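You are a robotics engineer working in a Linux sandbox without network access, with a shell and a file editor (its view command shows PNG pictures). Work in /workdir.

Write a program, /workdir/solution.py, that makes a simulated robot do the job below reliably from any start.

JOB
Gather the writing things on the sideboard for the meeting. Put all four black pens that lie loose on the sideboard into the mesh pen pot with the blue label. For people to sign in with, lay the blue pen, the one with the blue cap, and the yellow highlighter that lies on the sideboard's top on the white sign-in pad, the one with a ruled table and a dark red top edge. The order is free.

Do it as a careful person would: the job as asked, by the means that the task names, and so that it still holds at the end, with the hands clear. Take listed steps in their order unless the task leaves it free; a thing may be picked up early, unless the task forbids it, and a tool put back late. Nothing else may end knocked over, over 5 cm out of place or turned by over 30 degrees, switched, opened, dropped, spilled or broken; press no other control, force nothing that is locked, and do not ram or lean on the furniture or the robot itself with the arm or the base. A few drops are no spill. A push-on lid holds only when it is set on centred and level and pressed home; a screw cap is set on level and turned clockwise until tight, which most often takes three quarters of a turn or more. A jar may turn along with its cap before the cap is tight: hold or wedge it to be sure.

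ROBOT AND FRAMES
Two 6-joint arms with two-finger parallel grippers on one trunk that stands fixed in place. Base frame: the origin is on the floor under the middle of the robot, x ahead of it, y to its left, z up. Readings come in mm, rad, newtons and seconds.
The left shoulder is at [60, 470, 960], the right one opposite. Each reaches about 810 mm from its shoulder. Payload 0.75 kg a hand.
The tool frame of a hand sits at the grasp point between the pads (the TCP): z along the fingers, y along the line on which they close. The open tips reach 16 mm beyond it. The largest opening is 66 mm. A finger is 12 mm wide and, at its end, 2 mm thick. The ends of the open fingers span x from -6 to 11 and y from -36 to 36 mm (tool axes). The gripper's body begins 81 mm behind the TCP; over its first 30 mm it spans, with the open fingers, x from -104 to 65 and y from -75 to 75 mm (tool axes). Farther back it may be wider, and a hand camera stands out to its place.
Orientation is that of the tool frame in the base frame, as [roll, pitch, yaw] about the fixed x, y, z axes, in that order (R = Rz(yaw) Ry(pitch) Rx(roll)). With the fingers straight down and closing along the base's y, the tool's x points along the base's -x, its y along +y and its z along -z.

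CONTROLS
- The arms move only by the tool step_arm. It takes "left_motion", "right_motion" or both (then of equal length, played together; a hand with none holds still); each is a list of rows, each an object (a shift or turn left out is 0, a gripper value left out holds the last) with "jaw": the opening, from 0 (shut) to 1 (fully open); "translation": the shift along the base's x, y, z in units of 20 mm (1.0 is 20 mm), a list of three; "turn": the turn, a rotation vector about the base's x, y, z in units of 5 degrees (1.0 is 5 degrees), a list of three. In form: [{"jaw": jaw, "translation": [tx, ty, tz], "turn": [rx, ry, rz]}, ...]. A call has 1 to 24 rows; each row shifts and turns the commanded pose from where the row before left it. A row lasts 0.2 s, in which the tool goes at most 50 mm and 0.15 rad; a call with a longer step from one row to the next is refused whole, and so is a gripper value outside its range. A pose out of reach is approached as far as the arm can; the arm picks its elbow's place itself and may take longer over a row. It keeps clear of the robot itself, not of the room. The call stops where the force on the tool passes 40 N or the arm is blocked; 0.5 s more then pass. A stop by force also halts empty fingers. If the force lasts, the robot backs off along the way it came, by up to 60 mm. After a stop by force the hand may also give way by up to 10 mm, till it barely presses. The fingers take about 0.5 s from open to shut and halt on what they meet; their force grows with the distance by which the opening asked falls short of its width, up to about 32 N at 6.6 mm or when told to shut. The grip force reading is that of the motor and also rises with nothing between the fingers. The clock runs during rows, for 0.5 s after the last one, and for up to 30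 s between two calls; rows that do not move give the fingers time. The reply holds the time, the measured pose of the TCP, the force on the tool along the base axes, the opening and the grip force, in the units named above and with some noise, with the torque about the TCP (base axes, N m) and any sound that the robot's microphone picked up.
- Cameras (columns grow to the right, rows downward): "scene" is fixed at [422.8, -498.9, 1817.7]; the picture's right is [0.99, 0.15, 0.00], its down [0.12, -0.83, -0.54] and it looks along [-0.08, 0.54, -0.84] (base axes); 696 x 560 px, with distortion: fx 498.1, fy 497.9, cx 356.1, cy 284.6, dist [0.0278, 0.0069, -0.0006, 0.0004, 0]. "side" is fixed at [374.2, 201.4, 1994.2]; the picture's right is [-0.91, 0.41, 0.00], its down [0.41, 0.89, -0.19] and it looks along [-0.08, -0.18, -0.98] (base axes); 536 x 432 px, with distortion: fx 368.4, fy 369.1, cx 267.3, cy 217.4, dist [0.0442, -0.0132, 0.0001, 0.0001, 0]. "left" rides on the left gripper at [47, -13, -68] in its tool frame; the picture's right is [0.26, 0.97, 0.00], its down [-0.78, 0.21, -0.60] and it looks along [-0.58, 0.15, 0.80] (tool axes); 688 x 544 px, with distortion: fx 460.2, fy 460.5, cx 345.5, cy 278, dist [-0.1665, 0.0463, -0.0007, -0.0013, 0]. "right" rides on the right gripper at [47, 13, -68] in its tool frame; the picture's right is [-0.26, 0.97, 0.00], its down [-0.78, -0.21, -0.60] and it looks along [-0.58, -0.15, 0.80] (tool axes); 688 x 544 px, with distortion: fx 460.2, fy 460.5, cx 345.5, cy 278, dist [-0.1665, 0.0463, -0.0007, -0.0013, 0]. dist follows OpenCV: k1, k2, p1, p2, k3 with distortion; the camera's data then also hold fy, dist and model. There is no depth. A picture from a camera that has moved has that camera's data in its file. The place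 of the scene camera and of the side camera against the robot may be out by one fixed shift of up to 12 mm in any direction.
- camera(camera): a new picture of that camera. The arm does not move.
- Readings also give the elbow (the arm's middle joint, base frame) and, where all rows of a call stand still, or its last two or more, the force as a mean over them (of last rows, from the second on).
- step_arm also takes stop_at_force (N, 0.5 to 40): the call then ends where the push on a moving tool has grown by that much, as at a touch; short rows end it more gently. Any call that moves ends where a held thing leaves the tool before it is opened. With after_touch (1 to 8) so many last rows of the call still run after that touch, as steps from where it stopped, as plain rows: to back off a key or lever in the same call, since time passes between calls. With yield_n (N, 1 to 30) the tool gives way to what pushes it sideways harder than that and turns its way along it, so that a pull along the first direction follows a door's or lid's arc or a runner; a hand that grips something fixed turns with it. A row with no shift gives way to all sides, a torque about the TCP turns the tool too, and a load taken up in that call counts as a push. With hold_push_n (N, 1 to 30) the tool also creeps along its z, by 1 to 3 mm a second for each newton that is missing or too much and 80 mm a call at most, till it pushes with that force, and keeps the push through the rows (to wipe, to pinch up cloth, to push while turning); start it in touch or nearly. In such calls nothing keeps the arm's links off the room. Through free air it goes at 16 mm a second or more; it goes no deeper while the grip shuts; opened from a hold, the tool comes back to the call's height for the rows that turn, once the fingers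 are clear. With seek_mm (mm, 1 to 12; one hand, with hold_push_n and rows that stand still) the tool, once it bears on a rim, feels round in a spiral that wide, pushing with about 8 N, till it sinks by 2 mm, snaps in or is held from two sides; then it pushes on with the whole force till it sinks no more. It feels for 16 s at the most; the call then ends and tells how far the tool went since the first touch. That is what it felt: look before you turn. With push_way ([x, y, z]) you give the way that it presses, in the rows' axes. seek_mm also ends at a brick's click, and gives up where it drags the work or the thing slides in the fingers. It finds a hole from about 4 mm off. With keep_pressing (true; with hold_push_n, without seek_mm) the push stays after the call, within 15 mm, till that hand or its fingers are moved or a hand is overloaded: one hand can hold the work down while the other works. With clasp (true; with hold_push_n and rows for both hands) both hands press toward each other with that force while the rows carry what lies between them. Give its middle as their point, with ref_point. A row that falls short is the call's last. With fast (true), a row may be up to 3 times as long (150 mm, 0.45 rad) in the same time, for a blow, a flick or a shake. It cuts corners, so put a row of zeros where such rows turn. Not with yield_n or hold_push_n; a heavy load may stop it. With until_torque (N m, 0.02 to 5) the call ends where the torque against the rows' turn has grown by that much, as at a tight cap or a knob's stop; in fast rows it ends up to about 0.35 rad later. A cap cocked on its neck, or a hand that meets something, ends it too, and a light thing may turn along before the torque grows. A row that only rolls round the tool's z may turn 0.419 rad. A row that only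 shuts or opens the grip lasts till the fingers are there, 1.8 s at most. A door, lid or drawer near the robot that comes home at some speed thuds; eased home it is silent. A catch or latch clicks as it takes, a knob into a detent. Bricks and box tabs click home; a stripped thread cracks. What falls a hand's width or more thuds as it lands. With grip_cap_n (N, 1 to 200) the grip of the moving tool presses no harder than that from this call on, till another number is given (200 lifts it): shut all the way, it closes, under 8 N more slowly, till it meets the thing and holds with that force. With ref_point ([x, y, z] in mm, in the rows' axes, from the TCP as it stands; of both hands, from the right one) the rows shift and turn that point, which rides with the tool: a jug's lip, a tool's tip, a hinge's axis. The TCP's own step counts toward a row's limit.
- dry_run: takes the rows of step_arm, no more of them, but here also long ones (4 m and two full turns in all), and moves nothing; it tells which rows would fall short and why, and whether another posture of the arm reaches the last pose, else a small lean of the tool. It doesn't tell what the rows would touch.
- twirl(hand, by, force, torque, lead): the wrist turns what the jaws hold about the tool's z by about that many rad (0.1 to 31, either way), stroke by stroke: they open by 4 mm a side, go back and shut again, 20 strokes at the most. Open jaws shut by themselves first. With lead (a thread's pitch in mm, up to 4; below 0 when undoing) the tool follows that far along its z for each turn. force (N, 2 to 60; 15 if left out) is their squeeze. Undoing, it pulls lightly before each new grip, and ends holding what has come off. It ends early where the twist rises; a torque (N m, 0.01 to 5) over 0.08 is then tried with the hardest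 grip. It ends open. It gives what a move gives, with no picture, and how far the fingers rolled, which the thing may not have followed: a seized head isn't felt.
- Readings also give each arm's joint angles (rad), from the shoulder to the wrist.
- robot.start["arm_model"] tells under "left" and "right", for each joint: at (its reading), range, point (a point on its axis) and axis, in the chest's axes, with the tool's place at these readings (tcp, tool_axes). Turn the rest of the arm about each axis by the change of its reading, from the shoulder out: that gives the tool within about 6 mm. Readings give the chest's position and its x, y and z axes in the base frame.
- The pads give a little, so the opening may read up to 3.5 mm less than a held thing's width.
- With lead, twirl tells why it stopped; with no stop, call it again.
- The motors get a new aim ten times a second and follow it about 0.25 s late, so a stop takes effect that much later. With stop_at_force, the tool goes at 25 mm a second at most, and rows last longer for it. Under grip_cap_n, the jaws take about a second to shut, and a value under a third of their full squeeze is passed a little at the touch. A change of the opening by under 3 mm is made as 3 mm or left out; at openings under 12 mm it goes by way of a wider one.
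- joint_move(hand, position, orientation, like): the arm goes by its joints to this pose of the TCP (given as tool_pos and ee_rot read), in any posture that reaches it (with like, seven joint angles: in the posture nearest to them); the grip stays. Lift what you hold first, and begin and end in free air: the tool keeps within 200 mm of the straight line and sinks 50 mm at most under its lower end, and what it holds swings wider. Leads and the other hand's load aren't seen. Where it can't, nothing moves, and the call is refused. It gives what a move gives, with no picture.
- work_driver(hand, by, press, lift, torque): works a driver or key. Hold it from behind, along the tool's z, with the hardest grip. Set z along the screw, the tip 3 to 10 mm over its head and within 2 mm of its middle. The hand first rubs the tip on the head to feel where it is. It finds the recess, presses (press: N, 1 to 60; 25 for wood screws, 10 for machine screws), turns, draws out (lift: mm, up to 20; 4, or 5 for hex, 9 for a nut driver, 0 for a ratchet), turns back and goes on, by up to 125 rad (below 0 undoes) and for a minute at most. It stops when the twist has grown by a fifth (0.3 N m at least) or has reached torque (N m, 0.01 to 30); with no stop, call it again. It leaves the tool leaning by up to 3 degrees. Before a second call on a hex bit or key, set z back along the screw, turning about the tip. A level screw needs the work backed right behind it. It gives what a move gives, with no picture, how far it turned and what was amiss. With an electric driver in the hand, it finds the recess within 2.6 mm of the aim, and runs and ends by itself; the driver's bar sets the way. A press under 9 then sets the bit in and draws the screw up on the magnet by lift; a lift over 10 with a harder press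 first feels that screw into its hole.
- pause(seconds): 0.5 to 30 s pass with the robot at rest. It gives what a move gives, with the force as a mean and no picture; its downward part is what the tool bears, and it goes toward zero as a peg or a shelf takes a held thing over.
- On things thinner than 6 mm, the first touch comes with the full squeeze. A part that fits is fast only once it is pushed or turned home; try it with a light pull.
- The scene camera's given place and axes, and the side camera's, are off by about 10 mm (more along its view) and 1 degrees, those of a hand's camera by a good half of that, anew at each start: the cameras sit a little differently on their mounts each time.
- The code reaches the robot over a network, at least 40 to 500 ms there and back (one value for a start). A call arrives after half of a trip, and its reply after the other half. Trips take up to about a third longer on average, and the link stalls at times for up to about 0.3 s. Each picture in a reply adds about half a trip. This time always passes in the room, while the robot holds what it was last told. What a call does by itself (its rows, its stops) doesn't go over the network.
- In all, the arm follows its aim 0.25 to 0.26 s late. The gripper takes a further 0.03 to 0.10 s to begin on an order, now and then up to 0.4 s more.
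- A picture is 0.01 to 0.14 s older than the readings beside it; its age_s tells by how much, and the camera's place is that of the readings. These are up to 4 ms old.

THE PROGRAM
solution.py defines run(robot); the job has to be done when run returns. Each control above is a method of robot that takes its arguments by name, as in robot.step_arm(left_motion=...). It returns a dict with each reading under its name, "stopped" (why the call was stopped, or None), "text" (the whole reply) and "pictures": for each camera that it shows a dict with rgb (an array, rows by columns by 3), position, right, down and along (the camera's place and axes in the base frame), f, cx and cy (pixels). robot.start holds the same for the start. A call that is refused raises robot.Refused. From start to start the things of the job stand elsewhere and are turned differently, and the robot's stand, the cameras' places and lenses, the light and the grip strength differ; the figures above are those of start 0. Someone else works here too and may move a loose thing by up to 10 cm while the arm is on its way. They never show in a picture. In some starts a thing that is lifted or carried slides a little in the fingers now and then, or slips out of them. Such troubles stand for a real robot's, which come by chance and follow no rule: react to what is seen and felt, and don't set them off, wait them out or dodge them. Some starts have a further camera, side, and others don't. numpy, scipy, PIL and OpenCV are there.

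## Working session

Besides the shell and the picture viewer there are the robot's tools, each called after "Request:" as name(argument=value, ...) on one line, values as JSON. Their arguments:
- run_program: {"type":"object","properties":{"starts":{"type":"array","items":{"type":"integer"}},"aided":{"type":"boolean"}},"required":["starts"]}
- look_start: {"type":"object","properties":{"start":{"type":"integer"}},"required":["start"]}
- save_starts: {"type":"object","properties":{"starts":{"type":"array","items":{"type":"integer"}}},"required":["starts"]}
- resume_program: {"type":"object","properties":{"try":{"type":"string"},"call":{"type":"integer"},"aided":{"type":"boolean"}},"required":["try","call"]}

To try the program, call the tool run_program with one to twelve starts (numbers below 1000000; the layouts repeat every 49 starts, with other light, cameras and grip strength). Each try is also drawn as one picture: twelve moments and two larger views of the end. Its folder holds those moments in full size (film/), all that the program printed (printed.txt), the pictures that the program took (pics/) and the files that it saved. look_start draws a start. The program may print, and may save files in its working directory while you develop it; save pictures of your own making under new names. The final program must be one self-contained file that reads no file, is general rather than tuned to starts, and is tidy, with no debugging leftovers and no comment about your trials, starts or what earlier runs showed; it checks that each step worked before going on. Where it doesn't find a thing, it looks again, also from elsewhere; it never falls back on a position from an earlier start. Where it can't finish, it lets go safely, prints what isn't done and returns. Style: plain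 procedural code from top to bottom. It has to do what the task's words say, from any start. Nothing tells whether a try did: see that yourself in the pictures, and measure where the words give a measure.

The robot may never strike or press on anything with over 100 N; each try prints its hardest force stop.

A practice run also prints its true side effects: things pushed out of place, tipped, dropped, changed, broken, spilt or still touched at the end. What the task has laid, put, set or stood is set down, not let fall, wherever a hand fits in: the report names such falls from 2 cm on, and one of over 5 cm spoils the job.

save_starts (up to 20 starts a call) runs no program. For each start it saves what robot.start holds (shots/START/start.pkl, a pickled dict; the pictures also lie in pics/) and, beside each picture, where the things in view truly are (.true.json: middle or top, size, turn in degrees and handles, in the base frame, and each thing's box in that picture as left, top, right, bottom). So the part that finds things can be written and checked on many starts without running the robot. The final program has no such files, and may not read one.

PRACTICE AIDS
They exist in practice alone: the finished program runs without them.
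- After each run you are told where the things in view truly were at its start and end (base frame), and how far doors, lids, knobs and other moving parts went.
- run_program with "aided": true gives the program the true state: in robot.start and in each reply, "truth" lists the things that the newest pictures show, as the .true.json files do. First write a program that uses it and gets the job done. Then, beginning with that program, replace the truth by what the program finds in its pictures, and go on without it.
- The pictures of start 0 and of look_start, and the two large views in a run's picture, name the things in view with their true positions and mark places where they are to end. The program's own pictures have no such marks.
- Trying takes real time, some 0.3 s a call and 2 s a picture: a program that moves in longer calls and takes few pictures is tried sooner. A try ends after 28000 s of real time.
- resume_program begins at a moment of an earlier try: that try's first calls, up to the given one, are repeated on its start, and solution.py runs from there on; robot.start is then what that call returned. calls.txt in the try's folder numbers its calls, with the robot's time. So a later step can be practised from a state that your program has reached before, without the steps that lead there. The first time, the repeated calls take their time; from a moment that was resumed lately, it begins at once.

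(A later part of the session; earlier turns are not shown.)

```bash
cd /workdir; cat > explib.py <<'EOF'
import numpy as np, pickle, time, cv2
from scipy.spatial.transform import Rotation as Rot
LOG=[]; S={}
def rec(tag,r,**kw):
    d={k:v for k,v in r.items()}
    d['tag']=tag; d.update(kw); LOG.append(d); return r
def dump():
    pickle.dump(LOG,open('log.pkl','wb'))
def toolR(yaw=0,pitch=0,roll=0):
    return (Rot.from_euler('z',yaw,degrees=True)*Rot.from_euler('x',roll,degrees=True)*Rot.from_euler('y',-pitch,degrees=True)).as_matrix()@np.diag([-1.,1,-1])
def readpose(r,h):
    return np.array(r[h+'_tool_pos']),Rot.from_euler('xyz',r[h+'_ee_rot']).as_matrix()
def ik(h,p,R):
    sg=1 if h=='left' else -1
    w=np.array(p)-199.7*R[:,2]-np.array([60,470*sg,960])
    a=np.arctan2(w[1],w[0]); rr=np.hypot(w[0],w[1]); d=np.linalg.norm(w)
    L1,L2=305.8,300.
    c=(d*d-L1*L1-L2*L2)/(2*L1*L2)
    if abs(c)>1: return None
    e=np.arccos(c); up=np.arctan2(rr,w[2])-np.arctan2(L2*np.sin(e),L1+L2*np.cos(e))
    F=Rot.from_euler('ZY',[a,up+e]).as_matrix()
    M=F.T@R
    q5=np.arccos(M[2,2]); q4=np.arctan2(M[1,2],M[0,2]); q6=np.arctan2(M[2,1],-M[2,0])
    return np.array([a,up-0.197,e+0.197,q4,q5,q6,d])
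def ok(h,p,R):
    q=ik(h,p,R)
    return q is not None and q[6]<595 and q[4]<2.15 and q[1]<1.18 and abs(q[5])<3.0
def init(robot):
    S['r']=robot.start; rec('start',robot.start)
def rows_for(dp,rv,step=30):
    n=int(max(1,np.ceil(np.linalg.norm(dp)/step),np.ceil(np.linalg.norm(rv)/0.13)))
    return [{'translation':list(dp/n/20),'turn':list(np.degrees(rv)/n/5)} for _ in range(n)]
def step(robot,h,rows,tag='',**kw):
    for i in range(0,len(rows),24):
        r=robot.step_arm(**{h+'_motion':rows[i:i+24]},**kw)
    S['r']=r; rec(tag,r,hand=h,rows=rows)
    extra=[l for l in r['text'].split('\n') if 'reach' in l or 'sound' in l or 'stop' in l]
    if extra or r['stopped']: print('   !',r['stopped'],extra)
    return r
def go(robot,h,p,R,jaw=None,stepmm=30,hold=0,tag='',iters=2,tol=2.,**kw):
    p=np.array(p,float)
    if not ok(h,p,R): print(tag,'unreachable',p,ik(h,p,R)); return None
    for it in range(iters):
        p0,R0=readpose(S['r'],h)
        rv=Rot.from_matrix(R@R0.T).as_rotvec()
        if it and np.linalg.norm(p-p0)<tol and np.linalg.norm(rv)<0.015: break
        rows=rows_for(p-p0,rv,stepmm)
        if jaw is not None: rows[0]['jaw']=jaw
        r=step(robot,h,rows+[{}]*hold,tag,**kw)
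        q,Q=readpose(r,h)
        print(tag,h,'t',r['t'],'cmd',np.round(p,1),'err',np.round(q-p,1),np.round(np.degrees(Rot.from_matrix(Q@R.T).as_rotvec()),2),'F',r[h+'_contact_force'],'open',r[h+'_opening'],r[h+'_finger_force'])
    return r
def shot(robot,cam,tag):
    r=robot.camera(camera=cam); rec(tag,r,state={k:v for k,v in S['r'].items() if k not in('pictures','truth','text')}); return r['pictures'][cam]
EOF
cat > t1.py <<'EOF'
from explib import *
s=pickle.load(open('shots/0/start.pkl','rb'))
for h in('left','right'):
    print(ik(h,*readpose(s,h)).round(3),s[h+'_joint angles'])
L=pickle.load(open('runs/003_start0/log.pkl','rb'))
for d in L:
    if 'right_tool_pos' in d: print(ik('right',*readpose(d,'right')).round(3),d['right_joint angles'])
EOF
python3 t1.py | head -9
cat > e2.py <<'EOF'
RP=[((400,-200,1080),(0,0)),((400,-130,1050),(0,0)),((380,-70,1040),(0,0)),((380,-70,1040),(30,0)),((380,-70,1040),(-30,0)),((420,-100,1040),(0,-12)),((400,-150,1040),(30,-20)),((400,-40,1040),(0,20)),((350,-40,1000),(0,30)),((350,-120,1000),(0,30)),((350,-190,1000),(0,30)),((380,-190,960),(0,30)),((380,-190,960),(0,30,-15)),((400,-180,1080),(60,0)),((430,-150,1080),(90,10)),((400,-200,1080),(0,0)),((400,-130,1050),(0,0)),((300,-300,1150),(0,0))]
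LP=[((400,330,1080),(0,0)),((400,150,1050),(0,0)),((380,70,1040),(0,0)),((380,70,1040),(-30,0)),((380,70,1040),(30,0)),((400,40,1040),(0,20)),((350,40,1000),(0,30)),((350,97,960),(0,30)),((380,-20,1000),(-20,30)),((400,150,1050),(0,0))]
def run(robot):
    init(robot)
    for h,P in(('right',RP),('left',LP)):
      for i,(p,o) in enumerate(P):
        r=go(robot,h,p,toolR(*o),tag=f'{h}{i}',jaw=1 if i<9 else 0.3)
        if r: shot(robot,h,f'{h}{i}')
    dump()
EOF
python3 -c "
from explib import *
exec(open('e2.py').read())
for h,P in(('right',RP),('left',LP)):
  for p,o in P: print(h,p,o,ok(h,p,toolR(*o)),np.round(ik(h,p,toolR(*o)),2) if ik(h,p,toolR(*o)) is not None else None)
"; cat explib.py e2.py > solution.py
```

```text
[-2.00000e-03 -3.06000e-01  1.47000e+00  2.00000e-03  1.98600e+00
 -1.00000e-03  4.87126e+02] [0.002, -0.305, 0.0, 1.468, -0.002, 1.986, 0.002]
[ 8.57000e-01  6.00000e-02  1.06400e+00 -1.00000e-03  2.02800e+00
  8.56000e-01  5.49807e+02] [0.857, 0.063, 0.0, 1.063, 0.0, 2.028, 0.855]
[ 8.57000e-01  6.00000e-02  1.06400e+00 -1.00000e-03  2.02800e+00
  8.56000e-01  5.49807e+02] [0.857, 0.063, 0.0, 1.063, 0.0, 2.028, 0.855]
[ 8.58000e-01  6.95000e-01  2.99000e-01 -0.00000e+00  2.17700e+00
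  8.59000e-01  6.05007e+02] [0.857, 0.703, 0.0, 0.283, 0.0, 2.187, 0.859]
[8.5400e-01 6.9300e-01 3.0800e-01 1.5000e-02 2.1720e+00 8.6200e-01
right (400, -200, 1080) (0, 0) True [ 6.7000e-01  2.7000e-01  1.1400e+00 -0.0000e+00  1.7300e+00  6.7000e-01
  5.3917e+02]
right (400, -130, 1050) (0, 0) True [7.9000e-01 4.5000e-01 9.7000e-01 0.0000e+00 1.7200e+00 7.9000e-01
 5.6136e+02]
right (380, -70, 1040) (0, 0) True [  0.9    0.61   0.74   0.     1.8    0.9  583.64]
right (380, -70, 1040) (30, 0) True [9.0000e-01 6.1000e-01 7.4000e-01 0.0000e+00 1.8000e+00 3.7000e-01
 5.8364e+02]
right (380, -70, 1040) (-30, 0) True [  0.9    0.61   0.74   0.     1.8    1.42 583.64]
right (420, -100, 1040) (0, -12) False None
right (400, -150, 1040) (30, -20) False [7.3000e-01 7.4000e-01 5.4000e-01 9.0000e-02 2.2000e+00 2.4000e-01
 5.9698e+02]
right (400, -40, 1040) (0, 20) True [ 1.0100e+00  5.7000e-01  8.4000e-01 -2.9000e-01  1.5400e+00  9.9000e-01
  5.7477e+02]
right (350, -40, 1000) (0, 30) True [ 1.1500e+00  4.0000e-01  1.3000e+00 -5.0000e-01  1.2500e+00  1.2700e+00
  5.1614e+02]
right (350, -120, 1000) (0, 30) True [ 1.0700e+00  1.6000e-01  1.6600e+00 -5.1000e-01  1.1100e+00  1.2500e+00
  4.5167e+02]
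right (350, -190, 1000) (0, 30) True [ 9.7000e-01 -3.0000e-02  1.9000e+00 -5.1000e-01  1.0200e+00  1.1900e+00
  3.9988e+02]
right (380, -190, 960) (0, 30) True [ 9.0000e-01  7.0000e-02  1.9100e+00 -5.3000e-01  8.8000e-01  1.1900e+00
  3.9595e+02]
right (380, -190, 960) (0, 30, -15) True [ 9.8000e-01  1.9000e-01  1.7800e+00 -6.3000e-01  1.1500e+00  1.1600e+00
  4.2643e+02]
right (400, -180, 1080) (60, 0) True [ 7.1000e-01  3.2000e-01  1.0700e+00  0.0000e+00  1.7500e+00 -3.4000e-01
  5.4946e+02]
right (430, -150, 1080) (90, 10) True [ 6.6000e-01  4.1000e-01  9.4000e-01  1.4000e-01  1.6800e+00 -8.9000e-01
  5.6443e+02]
right (400, -200, 1080) (0, 0) True [ 6.7000e-01  2.7000e-01  1.1400e+00 -0.0000e+00  1.7300e+00  6.7000e-01
  5.3917e+02]
right (400, -130, 1050) (0, 0) True [7.9000e-01 4.5000e-01 9.7000e-01 0.0000e+00 1.7200e+00 7.9000e-01
 5.6136e+02]
right (300, -300, 1150) (0, 0) True [ 6.2000e-01 -1.8000e-01  1.4600e+00  0.0000e+00  1.8500e+00  6.2000e-01
  4.8823e+02]
left (400, 330, 1080) (0, 0) True [-3.9000e-01  3.0000e-02  1.4700e+00  0.0000e+00  1.6400e+00 -3.9000e-01
  4.8725e+02]
left (400, 150, 1050) (0, 0) True [-7.6000e-01  3.9000e-01  1.0700e+00 -0.0000e+00  1.6900e+00 -7.6000e-01
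  5.4948e+02]
left (380, 70, 1040) (0, 0) True [ -0.9    0.61   0.74   0.     1.8   -0.9  583.64]
left (380, 70, 1040) (-30, 0) True [-9.0000e-01  6.1000e-01  7.4000e-01  0.0000e+00  1.8000e+00 -3.7000e-01
  5.8364e+02]
left (380, 70, 1040) (30, 0) True [ -0.9    0.61   0.74   0.     1.8   -1.42 583.64]
left (400, 40, 1040) (0, 20) True [-1.0100e+00  5.7000e-01  8.4000e-01  2.9000e-01  1.5400e+00 -9.9000e-01
  5.7477e+02]
left (350, 40, 1000) (0, 30) True [-1.1500e+00  4.0000e-01  1.3000e+00  5.0000e-01  1.2500e+00 -1.2700e+00
  5.1614e+02]
left (350, 97, 960) (0, 30) True [-1.1000e+00  2.6000e-01  1.6500e+00  5.4000e-01  1.0400e+00 -1.3300e+00
  4.5299e+02]
left (380, -20, 1000) (-20, 30) True [-1.1100e+00  5.6000e-01  1.0500e+00  3.8000e-01  1.1700e+00 -8.5000e-01
  5.5163e+02]
left (400, 150, 1050) (0, 0) True [-7.6000e-01  3.9000e-01  1.0700e+00 -0.0000e+00  1.6900e+00 -7.6000e-01
  5.4948e+02]
```

Request:
run_program(starts=[0,17,7])

```text
start 0: the program ran to its end; ended at 88 s after 76 calls; force stops 0; side effects: none; picture: runs/004_start0/film.png
truly, at the start (base frame, mm): gel pen middle [480.0, -226.0, 905.0], turned 88.0 degrees; blue-labelled pen pot middle [412.0, -322.0, 949.0], turned 84.0 degrees; gel pen middle [469.0, -211.0, 905.0], turned 90.0 degrees; gel pen middle [449.0, -187.0, 905.0], turned 90.0 degrees; gel pen middle [463.0, -175.0, 905.0], turned 91.0 degrees; gel pen middle [397.0, 97.0, 905.0], turned -90.0 degrees; sign-in pad middle [510.0, -21.0, 904.0], turned -90.0 degrees; highlighter middle [391.0, 397.0, 908.0], turned -90.0 degrees; highlighter cap middle [343.0, 397.0, 909.0], turned -90.0 degrees; start key middle [512.0, 601.0, 919.0], slid to -0.0 (shut 0.0, open 2.0); pen cap middle [511.0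, -187.0, 906.0], turned 90.0 degrees; second key middle [512.0, 620.0, 919.0], slid to -0.0 (shut 0.0, open 2.0); guest sign middle [577.0, -351.0, 1029.0], turned -90.0 degrees; pen cap middle [525.0, -174.0, 906.0], turned 91.0 degrees; chair sign middle [577.0, -351.0, 1014.0], turned -90.0 degrees; minute key middle [512.0, 639.0, 919.0], slid to -0.0 (shut 0.0, open 2.0)
truly, at the end (base frame, mm): gel pen middle [480.0, -226.0, 905.0], turned 88.0 degrees; blue-labelled pen pot middle [412.0, -322.0, 949.0], turned 84.0 degrees; gel pen middle [469.0, -211.0, 905.0], turned 90.0 degrees; gel pen middle [449.0, -187.0, 905.0], turned 90.0 degrees; gel pen middle [463.0, -175.0, 905.0], turned 91.0 degrees; gel pen middle [397.0, 97.0, 905.0], turned -90.0 degrees; sign-in pad middle [510.0, -21.0, 904.0], turned -90.0 degrees; highlighter middle [391.0, 397.0, 908.0], turned -90.0 degrees; pen cap middle [334.0, 97.0, 906.0], turned -90.0 degrees; printed handout middle [511.0, 243.0, 903.0], its own corners [[355.0, 337.0, 903.0], [371.0, 127.0, 903.0], [667.0, 149.0, 903.0], [651.0, 359.0, 903.0]], 100% lying open; printed handout middle [513.0, 244.0, 904.0], its own corners [[358.0, 340.0, 904.0], [371.0, 130.0, 904.0], [667.0, 148.0, 904.0], [655.0, 358.0, 904.0]], 100% lying open; printed handout middle [515.0, 245.0, 905.0], its own corners [[361.0, 342.0, 905.0], [372.0, 133.0, 905.0], [668.0, 148.0, 905.0], [658.0, 357.0, 905.0]], 100% lying open; printed handout middle [514.0, 241.0, 902.0], its own corners [[359.0, 335.0, 902.0], [373.0, 126.0, 902.0], [669.0, 147.0, 902.0], [655.0, 356.0, 902.0]], 100% lying open; printed handout middle [516.0, 242.0, 902.0], its own corners [[360.0, 335.0, 902.0], [376.0, 126.0, 902.0], [672.0, 149.0, 902.0], [656.0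, 358.0, 902.0]], 100% lying open; printed handout middle [518.0, 247.0, 906.0], its own corners [[366.0, 348.0, 906.0], [372.0, 138.0, 906.0], [669.0, 146.0, 906.0], [663.0, 356.0, 906.0]], 100% lying open; printed handout middle [519.0, 247.0, 906.0], its own corners [[367.0, 346.0, 906.0], [374.0, 137.0, 906.0], [671.0, 148.0, 906.0], [663.0, 358.0, 906.0]], 100% lying open
truly, parts that move: start key slides from 0 (shut) to 2 (open) mm: -0 at the start, -0 to -0 on the way, -0 at the end; second key slides from 0 (shut) to 2 (open) mm: -0 at the start, -0 to -0 on the way, -0 at the end; minute key slides from 0 (shut) to 2 (open) mm: -0 at the start, -0 to -0 on the way, -0 at the end
0.02] F [-14.9, -15.0, -8.9] open 19.8 0.1
right16 right t 50.5 cmd [ 400. -130. 1050.] err [ 1.1  1.8 -0.4] [ 0.32 -0.4   0.02] F [-16.0, -16.3, -8.8] open 19.8 0.1
right17 right t 53.5 cmd [ 300. -300. 1150.] err [ 5.9  5.  -2. ] [-0.09 -0.11 -0.09] F [11.3, 7.8, 8.9] open 19.8 0.1
right17 right t 54.5 cmd [ 300. -300. 1150.] err [-0.1 -1.6  1. ] [-0.09 -0.11 -0.09] F [11.4, 9.6, 8.2] open 19.8 0.2
left0 left t 57.2 cmd [ 400.  330. 1080.] err [-4.4  3.6 -3. ] [0.32 0.23 0.21] F [-13.9, 6.0, -7.3] open 65.9 0.0
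left0 left t 58.2 cmd [ 400.  330. 1080.] err [ 1.8 -1.1  0. ] [ 0.09 -0.29 -0.02] F [-14.1, 6.5, -10.3] open 65.9 0.1
left1 left t 61.1 cmd [ 400.  150. 1050.] err [ 1.1 -0.5 -0.4] [ 0.38 -0.17 -0.43] F [-14.1, 13.8, -7.9] open 65.9 0.2
left2 left t 63.0 cmd [ 380.   70. 1040.] err [ 1.1 -0.4 -0.8] [-0.09 -0.4   0.09] F [-17.3, 21.3, -12.2] open 65.9 0.0
left3 left t 65.2 cmd [ 380.   70. 1040.] err [-0.6 -2.2  0.1] [-0.02  0.61  0.4 ] F [4.6, -7.1, 6.2] open 65.9 0.2
left3 left t 66.3 cmd [ 380.   70. 1040.] err [ 0.5 -1.8 -9.3] [ 0.7   0.79 -0.17] F [14.9, -18.8, 8.4] open 65.9 0.2
left4 left t 69.4 cmd [ 380.   70. 1040.] err [0.  2.1 2.6] [ 1.92 -0.75 -0.27] F [-7.7, 10.7, -7.2] open 65.9 0.1
left4 left t 70.7 cmd [ 380.   70. 1040.] err [-0.5 -2.7 -7. ] [0.81 0.27 0.12] F [16.5, -22.3, 9.8] open 65.9 0.1
left5 left t 72.9 cmd [ 400.   40. 1040.] err [ 0.1  0.6 -5.4] [-0.36  1.78 -0.21] F [17.0, -25.6, 8.0] open 65.9 0.0
left5 left t 74.0 cmd [ 400.   40. 1040.] err [ 0.2  0.3 -3.1] [ 0.36  0.23 -0.54] F [1.6, -1.4, -6.7] open 65.9 0.0
left6 left t 75.9 cmd [ 350.   40. 1000.] err [0.4 0.1 6.3] [-0.08 -0.6  -0.37] F [9.1, -21.1, 3.0] open 65.9 0.0
left6 left t 77.0 cmd [ 350.   40. 1000.] err [0.  0.1 3. ] [-0.28 -0.6  -0.48] F [8.0, -19.5, 2.8] open 65.9 0.0
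left7 left t 79.0 cmd [350.  97. 960.] err [-3.8  1.1  2.7] [-0.18  0.32  0.22] F [7.7, -17.2, -0.1] open 65.9 0.0
left7 left t 80.1 cmd [350.  97. 960.] err [-1.2  3.9  2.6] [0.03 0.21 0.28] F [-4.1, 4.8, -5.8] open 65.9 0.1
left8 left t 82.5 cmd [ 380.  -20. 1000.] err [ 2.6 -0.2  5.9] [-1.31 -0.05  0.41] F [-8.5, 20.7, -5.5] open 65.9 0.1
left8 left t 83.5 cmd [ 380.  -20. 1000.] err [ 0.5 -2.5  3.3] [-0.82 -0.15 -0.22] F [-2.4, 6.5, 1.3] open 65.9 0.0
left9 left t 86.0 cmd [ 400.  150. 1050.] err [  0.2  -3.5 -18. ] [ 2.1   1.6  -0.12] F [-0.8, -0.1, -8.6] open 20.2 0.1
left9 left t 87.0 cmd [ 400.  150. 1050.] err [0.9 0.3 2.6] [-0.32  0.   -0.09] F [12.3, -12.0, 3.2] open 20.2 0.0

start 17: the program ran to its end; ended at 66 s after 77 calls; force stops 0; side effects: none; picture: runs/004_start17/film.png
truly, at the start (base frame, mm): gel pen middle [480.0, -226.0, 905.0], turned 88.0 degrees; blue-labelled pen pot middle [395.0, -343.0, 949.0], turned 111.0 degrees; gel pen middle [469.0, -211.0, 905.0], turned 90.0 degrees; gel pen middle [449.0, -187.0, 905.0], turned 90.0 degrees; gel pen middle [463.0, -175.0, 905.0], turned 91.0 degrees; gel pen middle [397.0, 97.0, 905.0], turned -90.0 degrees; sign-in pad middle [510.0, -21.0, 904.0], turned -90.0 degrees; highlighter middle [391.0, 397.0, 908.0], turned -90.0 degrees; highlighter cap middle [343.0, 397.0, 909.0], turned -90.0 degrees; start key middle [512.0, 601.0, 919.0], slid to -0.0 (shut 0.0, open 2.0); second key middle [512.0, 620.0, 919.0], slid to -0.0 (shut 0.0, open 2.0); minute key middle [512.0, 639.0, 919.0], slid to -0.0 (shut 0.0, open 2.0); guest sign middle [577.0, -351.0, 1029.0], turned -90.0 degrees; digital timer middle [520.0, 620.0, 909.0], turned -90.0 degrees;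 pen cap middle [511.0, -187.0, 906.0], turned 90.0 degrees; chair sign middle [577.0, -351.0, 1014.0], turned -90.0 degrees
truly, at the end (base frame, mm): gel pen middle [480.0, -226.0, 905.0], turned 88.0 degrees; blue-labelled pen pot middle [395.0, -343.0, 949.0], turned 111.0 degrees; gel pen middle [469.0, -211.0, 905.0], turned 90.0 degrees; gel pen middle [449.0, -187.0, 905.0], turned 90.0 degrees; gel pen middle [463.0, -175.0, 905.0], turned 91.0 degrees; gel pen middle [397.0, 97.0, 905.0], turned -90.0 degrees; sign-in pad middle [510.0, -21.0, 904.0], turned -90.0 degrees; highlighter middle [391.0, 397.0, 908.0], turned -90.0 degrees; pen cap middle [334.0, 97.0, 906.0], turned -90.0 degrees; printed handout middle [511.0, 243.0, 903.0], its own corners [[355.0, 337.0, 903.0], [371.0, 127.0, 903.0], [667.0, 149.0, 903.0], [651.0, 359.0, 903.0]], 100% lying open; printed handout middle [513.0, 244.0, 904.0], its own corners [[358.0, 340.0, 904.0], [371.0, 130.0, 904.0], [667.0, 148.0, 904.0], [655.0, 358.0, 904.0]], 100% lying open; printed handout middle [515.0, 245.0, 905.0], its own corners [[361.0, 342.0, 905.0], [372.0, 133.0, 905.0], [668.0, 148.0, 905.0], [658.0, 357.0, 905.0]], 100% lying open; printed handout middle [514.0, 241.0, 902.0], its own corners [[359.0, 335.0, 902.0], [373.0, 126.0, 902.0], [669.0, 147.0, 902.0], [655.0, 356.0, 902.0]], 100% lying open; printed handout middle [516.0, 242.0, 902.0], its own corners [[360.0, 335.0, 902.0], [376.0, 126.0, 902.0], [672.0, 149.0, 902.0], [656.0, 358.0, 902.0]], 100% lying open; printed handout middle [518.0, 247.0, 906.0], its own corners [[366.0, 348.0, 906.0], [372.0, 138.0, 906.0], [669.0, 146.0, 906.0], [663.0, 356.0, 906.0]], 100% lying open; printed handout middle [519.0, 247.0, 906.0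], its own corners [[367.0, 346.0, 906.0], [374.0, 137.0, 906.0], [671.0, 148.0, 906.0], [663.0, 358.0, 906.0]], 100% lying open
truly, parts that move: start key slides from 0 (shut) to 2 (open) mm: -0 at the start, -0 to -0 on the way, -0 at the end; second key slides from 0 (shut) to 2 (open) mm: -0 at the start, -0 to -0 on the way, -0 at the end; minute key slides from 0 (shut) to 2 (open) mm: -0 at the start, -0 to -0 on the way, -0 at the end
.38] F [12.0, 9.4, 10.6] open 20.2 0.0
right17 right t 40.0 cmd [ 300. -300. 1150.] err [-0.9 -1.8  0.6] [-0.21  0.34  0.03] F [11.4, 9.7, 11.7] open 20.2 0.1
left0 left t 42.1 cmd [ 400.  330. 1080.] err [-2.2  1.5 -0.8] [0.38 0.4  0.03] F [-10.6, 5.2, -6.1] open 66.0 0.0
left0 left t 42.9 cmd [ 400.  330. 1080.] err [ 0.2 -0.7 -0.9] [-0.03 -0.23  0.03] F [-10.9, 5.1, -5.5] open 66.0 0.1
left1 left t 45.0 cmd [ 400.  150. 1050.] err [ 1.9  0.3 -1.5] [-0.03 -0.52 -0.09] F [-13.7, 14.4, -8.4] open 66.0 0.0
left1 left t 45.9 cmd [ 400.  150. 1050.] err [ 0.5 -1.  -0.5] [ 0.09 -0.11  0.21] F [-13.8, 13.7, -8.5] open 66.0 0.0
left2 left t 47.2 cmd [ 380.   70. 1040.] err [-1.9 -0.1 -1. ] [0.32 0.   0.09] F [-14.8, 19.4, -10.2] open 66.0 0.1
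left2 left t 48.0 cmd [ 380.   70. 1040.] err [ 0.5 -0.8  0.3] [ 0.09 -0.11  0.21] F [-16.3, 19.0, -11.2] open 66.0 0.0
left3 left t 49.7 cmd [ 380.   70. 1040.] err [ 1.4 -0.2 -2.2] [-0.08  0.51 -0.17] F [2.1, -4.2, 3.7] open 66.0 0.2
left3 left t 50.5 cmd [ 380.   70. 1040.] err [ 1.2  0.8 -4.4] [ 0.4   0.63 -0.23] F [11.1, -12.4, 7.3] open 66.0 0.0
left4 left t 53.0 cmd [ 380.   70. 1040.] err [-0.5  0.6 -0.1] [ 1.37 -0.6  -0.11] F [-11.5, 14.6, -10.8] open 66.0 0.0
left4 left t 53.8 cmd [ 380.   70. 1040.] err [-1.9 -1.4  0. ] [ 0.36  0.14 -0.  ] F [-0.4, 0.0, 0.1] open 66.0 0.1
left5 left t 55.5 cmd [ 400.   40. 1040.] err [  3.   -0.7 -12.4] [0.47 1.49 0.07] F [16.1, -24.5, 8.1] open 66.0 0.1
left5 left t 56.4 cmd [ 400.   40. 1040.] err [ 0.3 -1.6  0.8] [ 0.03 -0.11 -0.65] F [14.8, -22.7, 7.2] open 66.0 0.0
left6 left t 57.7 cmd [ 350.   40. 1000.] err [-1.7  1.   4.5] [-0.03 -0.14 -0.05] F [7.4, -19.1, 2.0] open 66.0 0.0
left6 left t 58.5 cmd [ 350.   40. 1000.] err [-2.4  0.   2.2] [-0.33 -0.54 -0.4 ] F [5.7, -16.3, 3.5] open 66.0 0.1
left7 left t 59.8 cmd [350.  97. 960.] err [0.8 1.9 0.2] [0.18 0.32 0.07] F [6.8, -14.6, 0.7] open 66.0 0.0
left7 left t 60.6 cmd [350.  97. 960.] err [ 1.9  1.9 -0.2] [-0.18 -0.02  0.27] F [8.9, -13.7, 0.6] open 66.0 0.1
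left8 left t 62.3 cmd [ 380.  -20. 1000.] err [-0.8  3.5  9.1] [-1.52 -0.22  0.49] F [-8.5, 17.9, -5.5] open 66.0 0.1
left8 left t 63.1 cmd [ 380.  -20. 1000.] err [-0.4 -1.9 -0.1] [-0.27  0.07 -0.36] F [-8.4, 19.1, -5.5] open 66.0 0.0
left9 left t 65.2 cmd [ 400.  150. 1050.] err [  2.6  -4.7 -15.2] [ 1.58  1.37 -0.22] F [-0.5, 0.2, -8.1] open 19.8 0.1
left9 left t 66.1 cmd [ 400.  150. 1050.] err [ 0.5 -0.1  4.1] [0.09 0.   0.03] F [15.1, -15.6, 6.9] open 19.8 0.1

start 7: the program ran to its end; ended at 78 s after 76 calls; force stops 0; side effects: none; picture: runs/004_start7/film.png
truly, at the start (base frame, mm): gel pen middle [480.0, -226.0, 905.0], turned 88.0 degrees; blue-labelled pen pot middle [401.0, -343.0, 949.0], turned 50.0 degrees; gel pen middle [469.0, -211.0, 905.0], turned 90.0 degrees; gel pen middle [449.0, -187.0, 905.0], turned 90.0 degrees; gel pen middle [463.0, -175.0, 905.0], turned 91.0 degrees; gel pen middle [397.0, 97.0, 905.0], turned -90.0 degrees; sign-in pad middle [510.0, -21.0, 904.0], turned -90.0 degrees; highlighter middle [391.0, 397.0, 908.0], turned -90.0 degrees; highlighter cap middle [343.0, 397.0, 909.0], turned -90.0 degrees; start key middle [512.0, 601.0, 919.0], slid to -0.0 (shut 0.0, open 2.0); pen cap middle [511.0, -187.0, 906.0], turned 90.0 degrees; guest sign middle [577.0, -351.0, 1029.0], turned -90.0 degrees; second key middle [512.0, 620.0, 919.0], slid to -0.0 (shut 0.0, open 2.0); chair sign middle [577.0, -351.0, 1014.0], turned -90.0 degrees; pen cap middle [525.0, -174.0, 906.0], turned 91.0 degrees; pen cap middle [614.0, -150.0, 1015.0], turned -92.0 degrees
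truly, at the end (base frame, mm): gel pen middle [480.0, -226.0, 905.0], turned 88.0 degrees; blue-labelled pen pot middle [401.0, -343.0, 949.0], turned 50.0 degrees; gel pen middle [469.0, -211.0, 905.0], turned 90.0 degrees; gel pen middle [449.0, -187.0, 905.0], turned 90.0 degrees; gel pen middle [463.0, -175.0, 905.0], turned 91.0 degrees; gel pen middle [397.0, 97.0, 905.0], turned -90.0 degrees; sign-in pad middle [510.0, -21.0, 904.0], turned -90.0 degrees; highlighter middle [391.0, 397.0, 908.0], turned -90.0 degrees; pen cap middle [334.0, 97.0, 906.0], turned -90.0 degrees; printed handout middle [511.0, 243.0, 903.0], its own corners [[355.0, 337.0, 903.0], [371.0, 127.0, 903.0], [667.0, 149.0, 903.0], [651.0, 358.0, 903.0]], 100% lying open; printed handout middle [513.0, 244.0, 904.0], its own corners [[359.0, 340.0, 904.0], [371.0, 130.0, 904.0], [667.0, 148.0, 904.0], [655.0, 358.0, 904.0]], 100% lying open; printed handout middle [515.0, 245.0, 905.0], its own corners [[361.0, 342.0, 905.0], [372.0, 133.0, 905.0], [669.0, 148.0, 905.0], [658.0, 357.0, 905.0]], 100% lying open; printed handout middle [514.0, 241.0, 902.0], its own corners [[359.0, 335.0, 902.0], [373.0, 126.0, 902.0], [669.0, 146.0, 902.0], [655.0, 356.0, 902.0]], 100% lying open; printed handout middle [516.0, 242.0, 902.0], its own corners [[360.0, 335.0, 902.0], [376.0, 126.0, 902.0], [672.0, 149.0, 902.0], [656.0, 358.0, 902.0]], 100% lying open; printed handout middle [518.0, 247.0, 906.0], its own corners [[366.0, 348.0, 906.0], [372.0, 138.0, 906.0], [669.0, 146.0, 906.0], [663.0, 356.0, 906.0]], 100% lying open; printed handout middle [519.0, 247.0, 906.0], its own corners [[367.0, 346.0, 906.0], [374.0, 136.0, 906.0], [671.0, 148.0, 906.0], [663.0, 358.0, 906.0]], 100% lying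 open
truly, parts that move: start key slides from 0 (shut) to 2 (open) mm: -0 at the start, -0 to -0 on the way, -0 at the end; second key slides from 0 (shut) to 2 (open) mm: -0 at the start, -0 to -0 on the way, -0 at the end
 0.17  0.21] F [10.8, 8.7, 7.8] open 19.6 0.1
right17 right t 46.0 cmd [ 300. -300. 1150.] err [-1.6 -2.3  0.9] [-0.21  0.4   0.21] F [11.0, 8.4, 7.9] open 19.6 0.1
left0 left t 48.5 cmd [ 400.  330. 1080.] err [-4.5  2.6 -4.6] [ 0.21  0.4  -0.09] F [-11.3, 5.5, -7.5] open 66.0 0.2
left0 left t 49.4 cmd [ 400.  330. 1080.] err [ 1.  -0.3  1.5] [-0.09 -0.29 -0.09] F [-12.2, 5.8, -9.6] open 66.0 0.1
left1 left t 51.9 cmd [ 400.  150. 1050.] err [-0.4 -2.4 -1.2] [ 0.09 -0.29 -0.03] F [-15.3, 14.5, -9.6] open 66.0 0.1
left1 left t 52.8 cmd [ 400.  150. 1050.] err [ 0.8 -1.8  0.6] [ 0.09 -0.11  0.09] F [-16.1, 15.2, -10.6] open 66.0 0.2
left2 left t 54.5 cmd [ 380.   70. 1040.] err [1.4 3.1 1.2] [ 0.09 -0.   -0.09] F [-17.1, 21.3, -12.4] open 66.0 0.0
left2 left t 55.4 cmd [ 380.   70. 1040.] err [ 1.7 -0.1 -0.3] [0.09 0.   0.02] F [-17.4, 23.1, -12.1] open 66.0 0.1
left3 left t 57.7 cmd [ 380.   70. 1040.] err [-0.1 -1.7 -4.3] [0.06 0.76 0.52] F [-0.6, -1.1, 0.8] open 66.0 0.1
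left3 left t 58.6 cmd [ 380.   70. 1040.] err [ 0.4 -1.1 -5.4] [0.26 0.64 0.12] F [12.6, -15.3, 7.7] open 66.0 0.2
left4 left t 61.6 cmd [ 380.   70. 1040.] err [0.7 1.7 3.9] [ 1.41 -0.78 -0.85] F [2.7, -2.2, 1.2] open 66.0 0.0
left4 left t 62.5 cmd [ 380.   70. 1040.] err [-1.1 -1.6  1. ] [ 0.52 -0.03  0.  ] F [11.1, -15.4, 9.4] open 66.0 0.2
left5 left t 64.6 cmd [ 400.   40. 1040.] err [  1.4  -1.7 -13.8] [0.57 2.01 0.23] F [16.3, -26.4, 9.0] open 66.0 0.0
left5 left t 65.6 cmd [ 400.   40. 1040.] err [ 0.  -1.4 -1.8] [ 0.3  -0.23 -0.5 ] F [16.6, -24.1, 8.0] open 66.0 0.0
left6 left t 67.3 cmd [ 350.   40. 1000.] err [ 0.4 -0.4  5.6] [-0.23 -0.48 -0.22] F [8.1, -19.4, 2.9] open 66.0 0.0
left6 left t 68.2 cmd [ 350.   40. 1000.] err [-0.8  1.5  2.4] [ 0.08 -0.54 -0.39] F [8.0, -19.7, 4.1] open 66.0 0.1
left7 left t 69.8 cmd [350.  97. 960.] err [-3.6  0.2 -0.1] [-0.18  0.38 -0.01] F [7.3, -16.1, 0.8] open 66.0 0.1
left7 left t 70.8 cmd [350.  97. 960.] err [-0.6  2.3  0.6] [-0.08 -0.08  0.05] F [5.5, -11.7, -0.6] open 66.0 0.1
left8 left t 73.1 cmd [ 380.  -20. 1000.] err [1.2 1.5 9.1] [-1.58  0.23  0.49] F [-7.6, 17.9, -5.1] open 66.0 0.1
left8 left t 74.0 cmd [ 380.  -20. 1000.] err [ 0.1 -0.8  1.3] [-0.19 -0.01 -0.02] F [-6.9, 15.1, -2.8] open 66.0 0.1
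left9 left t 76.2 cmd [ 400.  150. 1050.] err [  2.6  -4.  -16.2] [ 1.52  1.03 -0.04] F [-1.6, 1.5, -9.6] open 19.6 0.1
left9 left t 77.1 cmd [ 400.  150. 1050.] err [1.1 1.2 1.6] [-0.09  0.23  0.09] F [2.1, -3.8, -4.8] open 19.6 0.1
```

```bash
cd /workdir; cat > mlog.py <<'EOF'
import sys,cv2,numpy as np,pickle
# mlog.py run out cols scale tags...
L=pickle.load(open(f'runs/{sys.argv[1]}/log.pkl','rb')); out=sys.argv[2]; cols=int(sys.argv[3]); k=float(sys.argv[4]); tags=sys.argv[5:]; ims=[]
for i,d in enumerate(L):
    if d['tag']=='start' or not d.get('pictures'): continue
    if tags and d['tag'] not in tags: continue
    for c,p in d['pictures'].items():
        im=cv2.resize(p['rgb'][:,:,::-1],(int(688*k),int(544*k)),interpolation=cv2.INTER_AREA)
        cv2.putText(im,d['tag'],(5,20),0,0.6,(0,255,255),2); ims.append(im)
while len(ims)%cols: ims.append(np.zeros_like(ims[0]))
cv2.imwrite(out,np.vstack([np.hstack(ims[i:i+cols]) for i in range(0,len(ims),cols)]))
EOF
python3 mlog.py 004_start0 v/a.png 4 0.72 right0 right1 right2 right3 right7 right8 right10 right11 right12 right14 left0 left7
```

```text
(no output)
```

View /workdir/v/a.png

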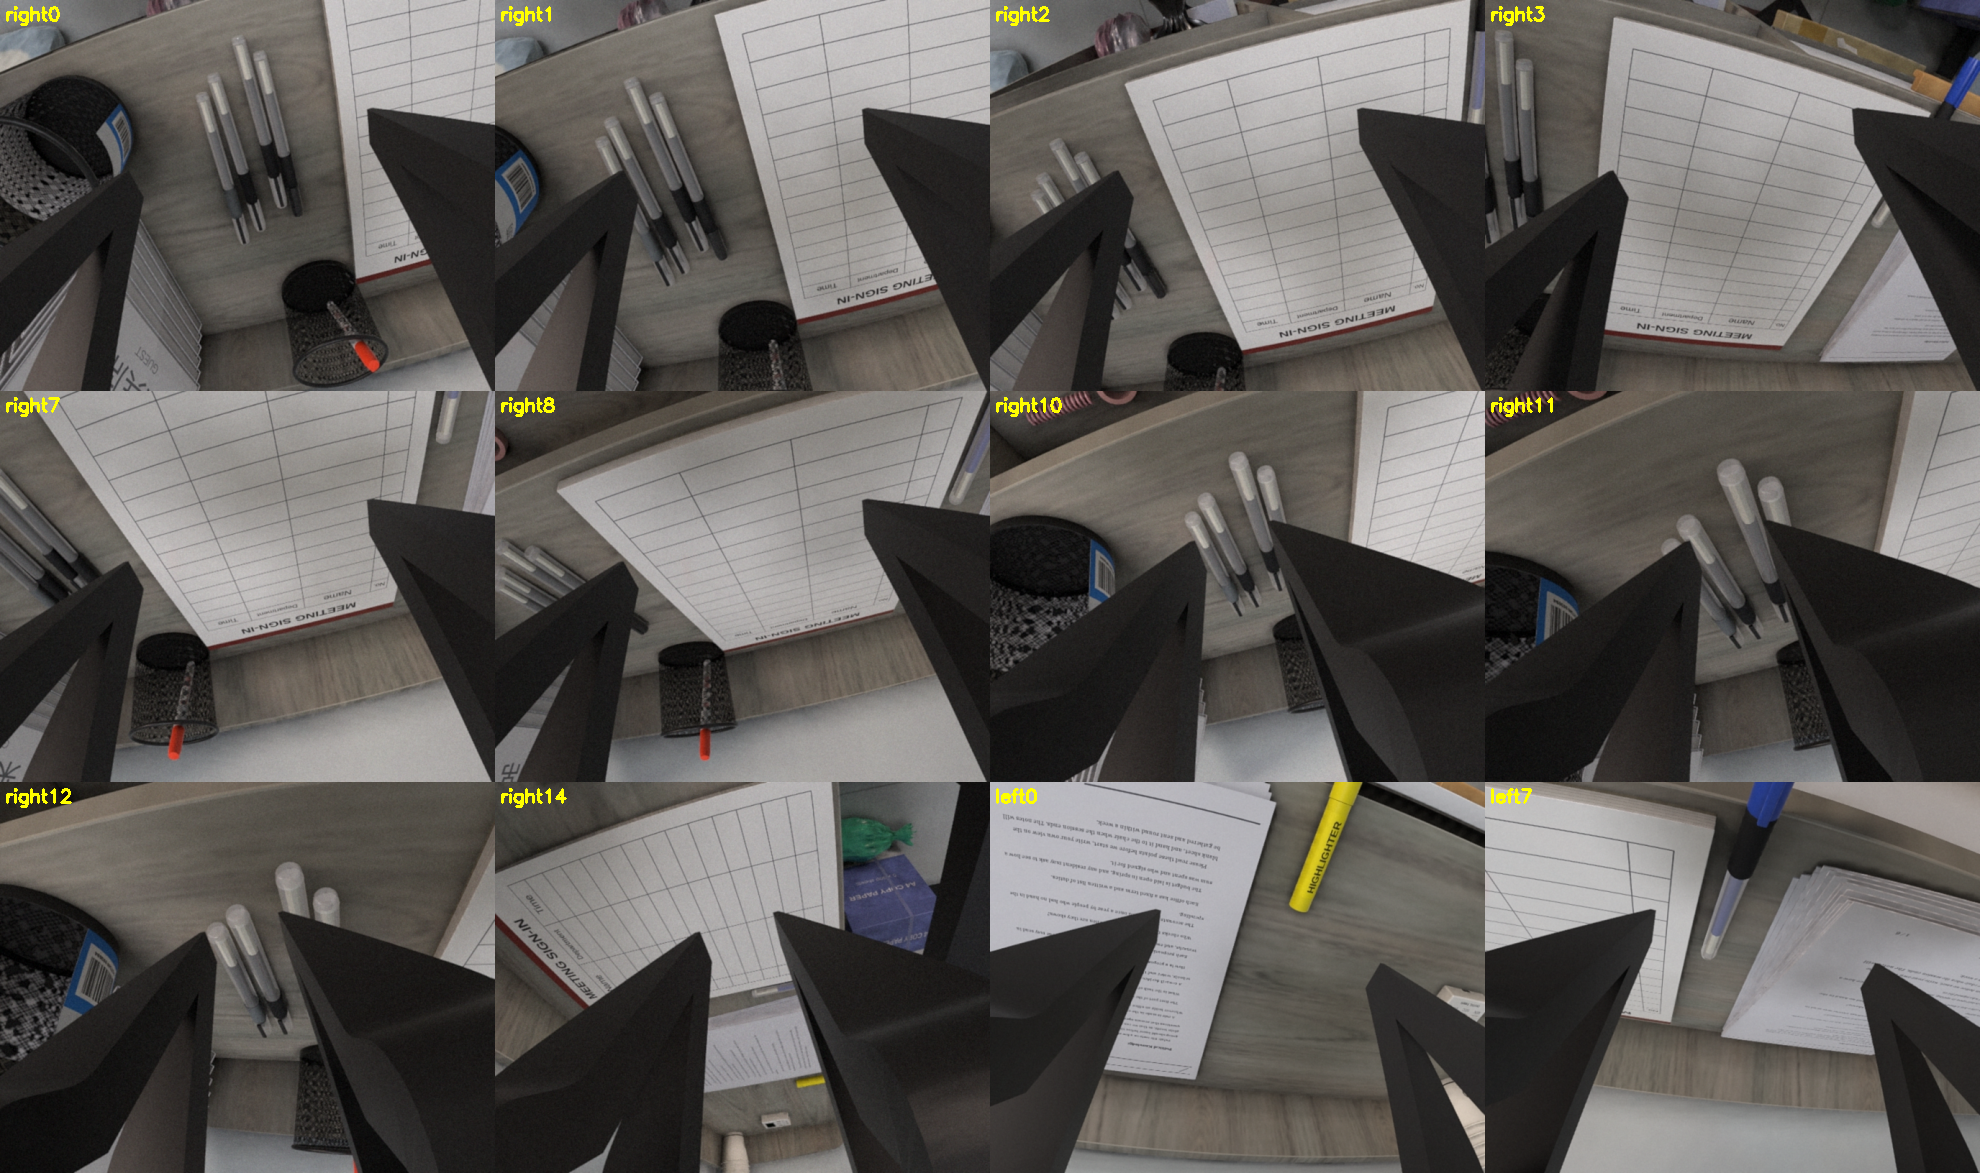

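```bash
cd /workdir; cat > vis.py <<'EOF'
import numpy as np, cv2, pickle
from scipy.spatial.transform import Rotation as Rot
from scipy.optimize import least_squares
from scipy import ndimage as ndi
def camof(p):
    R=np.array([p['right'],p['down'],p['along']],float).T
    u,_,v=np.linalg.svd(R)
    return dict(R=u@v,c=np.array(p['position'],float),K=np.array([[p['f'],0,p['cx']],[0,p['fy'],p['cy']],[0,0,1]]),d=np.array(p['dist'],float))
def proj(cam,P):
    X=(np.asarray(P,float)-cam['c'])@cam['R']
    z=np.maximum(X[...,2],1e-3); x=X[...,0]/z; y=X[...,1]/z; r2=x*x+y*y
    k1,k2,p1,p2,k3=cam['d']; f=1+r2*(k1+r2*(k2+r2*k3))
    u=x*f+2*p1*x*y+p2*(r2+2*x*x); v=y*f+p1*(r2+2*y*y)+2*p2*x*y
    K=cam['K']; o=np.stack([K[0,0]*u+K[0,2],K[1,1]*v+K[1,2]],-1)
    o[(X[...,2]<1)|(r2>1.8)]=-1e4
    return o
def rays(cam,uv):
    uv=np.asarray(uv,float); n=cv2.undistortPointsIter(uv.reshape(-1,1,2),cam['K'],cam['d'],None,None,(3,30,1e-8)).reshape(-1,2)
    return (np.c_[n,np.ones(len(n))]@cam['R'].T).reshape(uv.shape[:-1]+(3,))
def hit(cam,uv,z):
    d=rays(cam,uv); return cam['c']+d*((z-cam['c'][2])/d[...,2])[...,None]
def ortho(cam,im,x0,x1,y0,y1,z,res=1.):
    X,Y=np.meshgrid(np.arange(x0,x1,res),np.arange(y0,y1,res))
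    uv=proj(cam,np.stack([X,Y,np.full_like(X,z,dtype=float)],-1)).astype(np.float32)
    return cv2.remap(im,uv[...,0],uv[...,1],cv2.INTER_LINEAR)
def moved(cam,x):
    c=dict(cam); c['R']=Rot.from_rotvec(x[:3]).as_matrix()@cam['R']; c['c']=cam['c']+x[3:6]; return c
def shots(run):
    return {d['tag']:d for d in pickle.load(open(f'runs/{run}/log.pkl','rb')) if d.get('pictures')}
EOF
cat > t2.py <<'EOF'
from vis import *
o=[]
for run in('004_start0','004_start17','004_start7'):
    S=shots(run); row=[]
    for t,c in(('right0','right'),('right2','right'),('right3','right'),('right4','right'),('left2','left')):
        p=S[t]['pictures'][c]; im=ortho(camof(p),p['rgb'],320,720,-260,140,908)
        cv2.rectangle(im,(510-148-320,-21-105+260),(510+148-320,-21+105+260),(255,0,0),1); row.append(im)
    o.append(np.hstack(row))
cv2.imwrite('v/a.png',np.vstack(o)[:,:,::-1])
EOF
python3 t2.py
```

```text
(no output)
```

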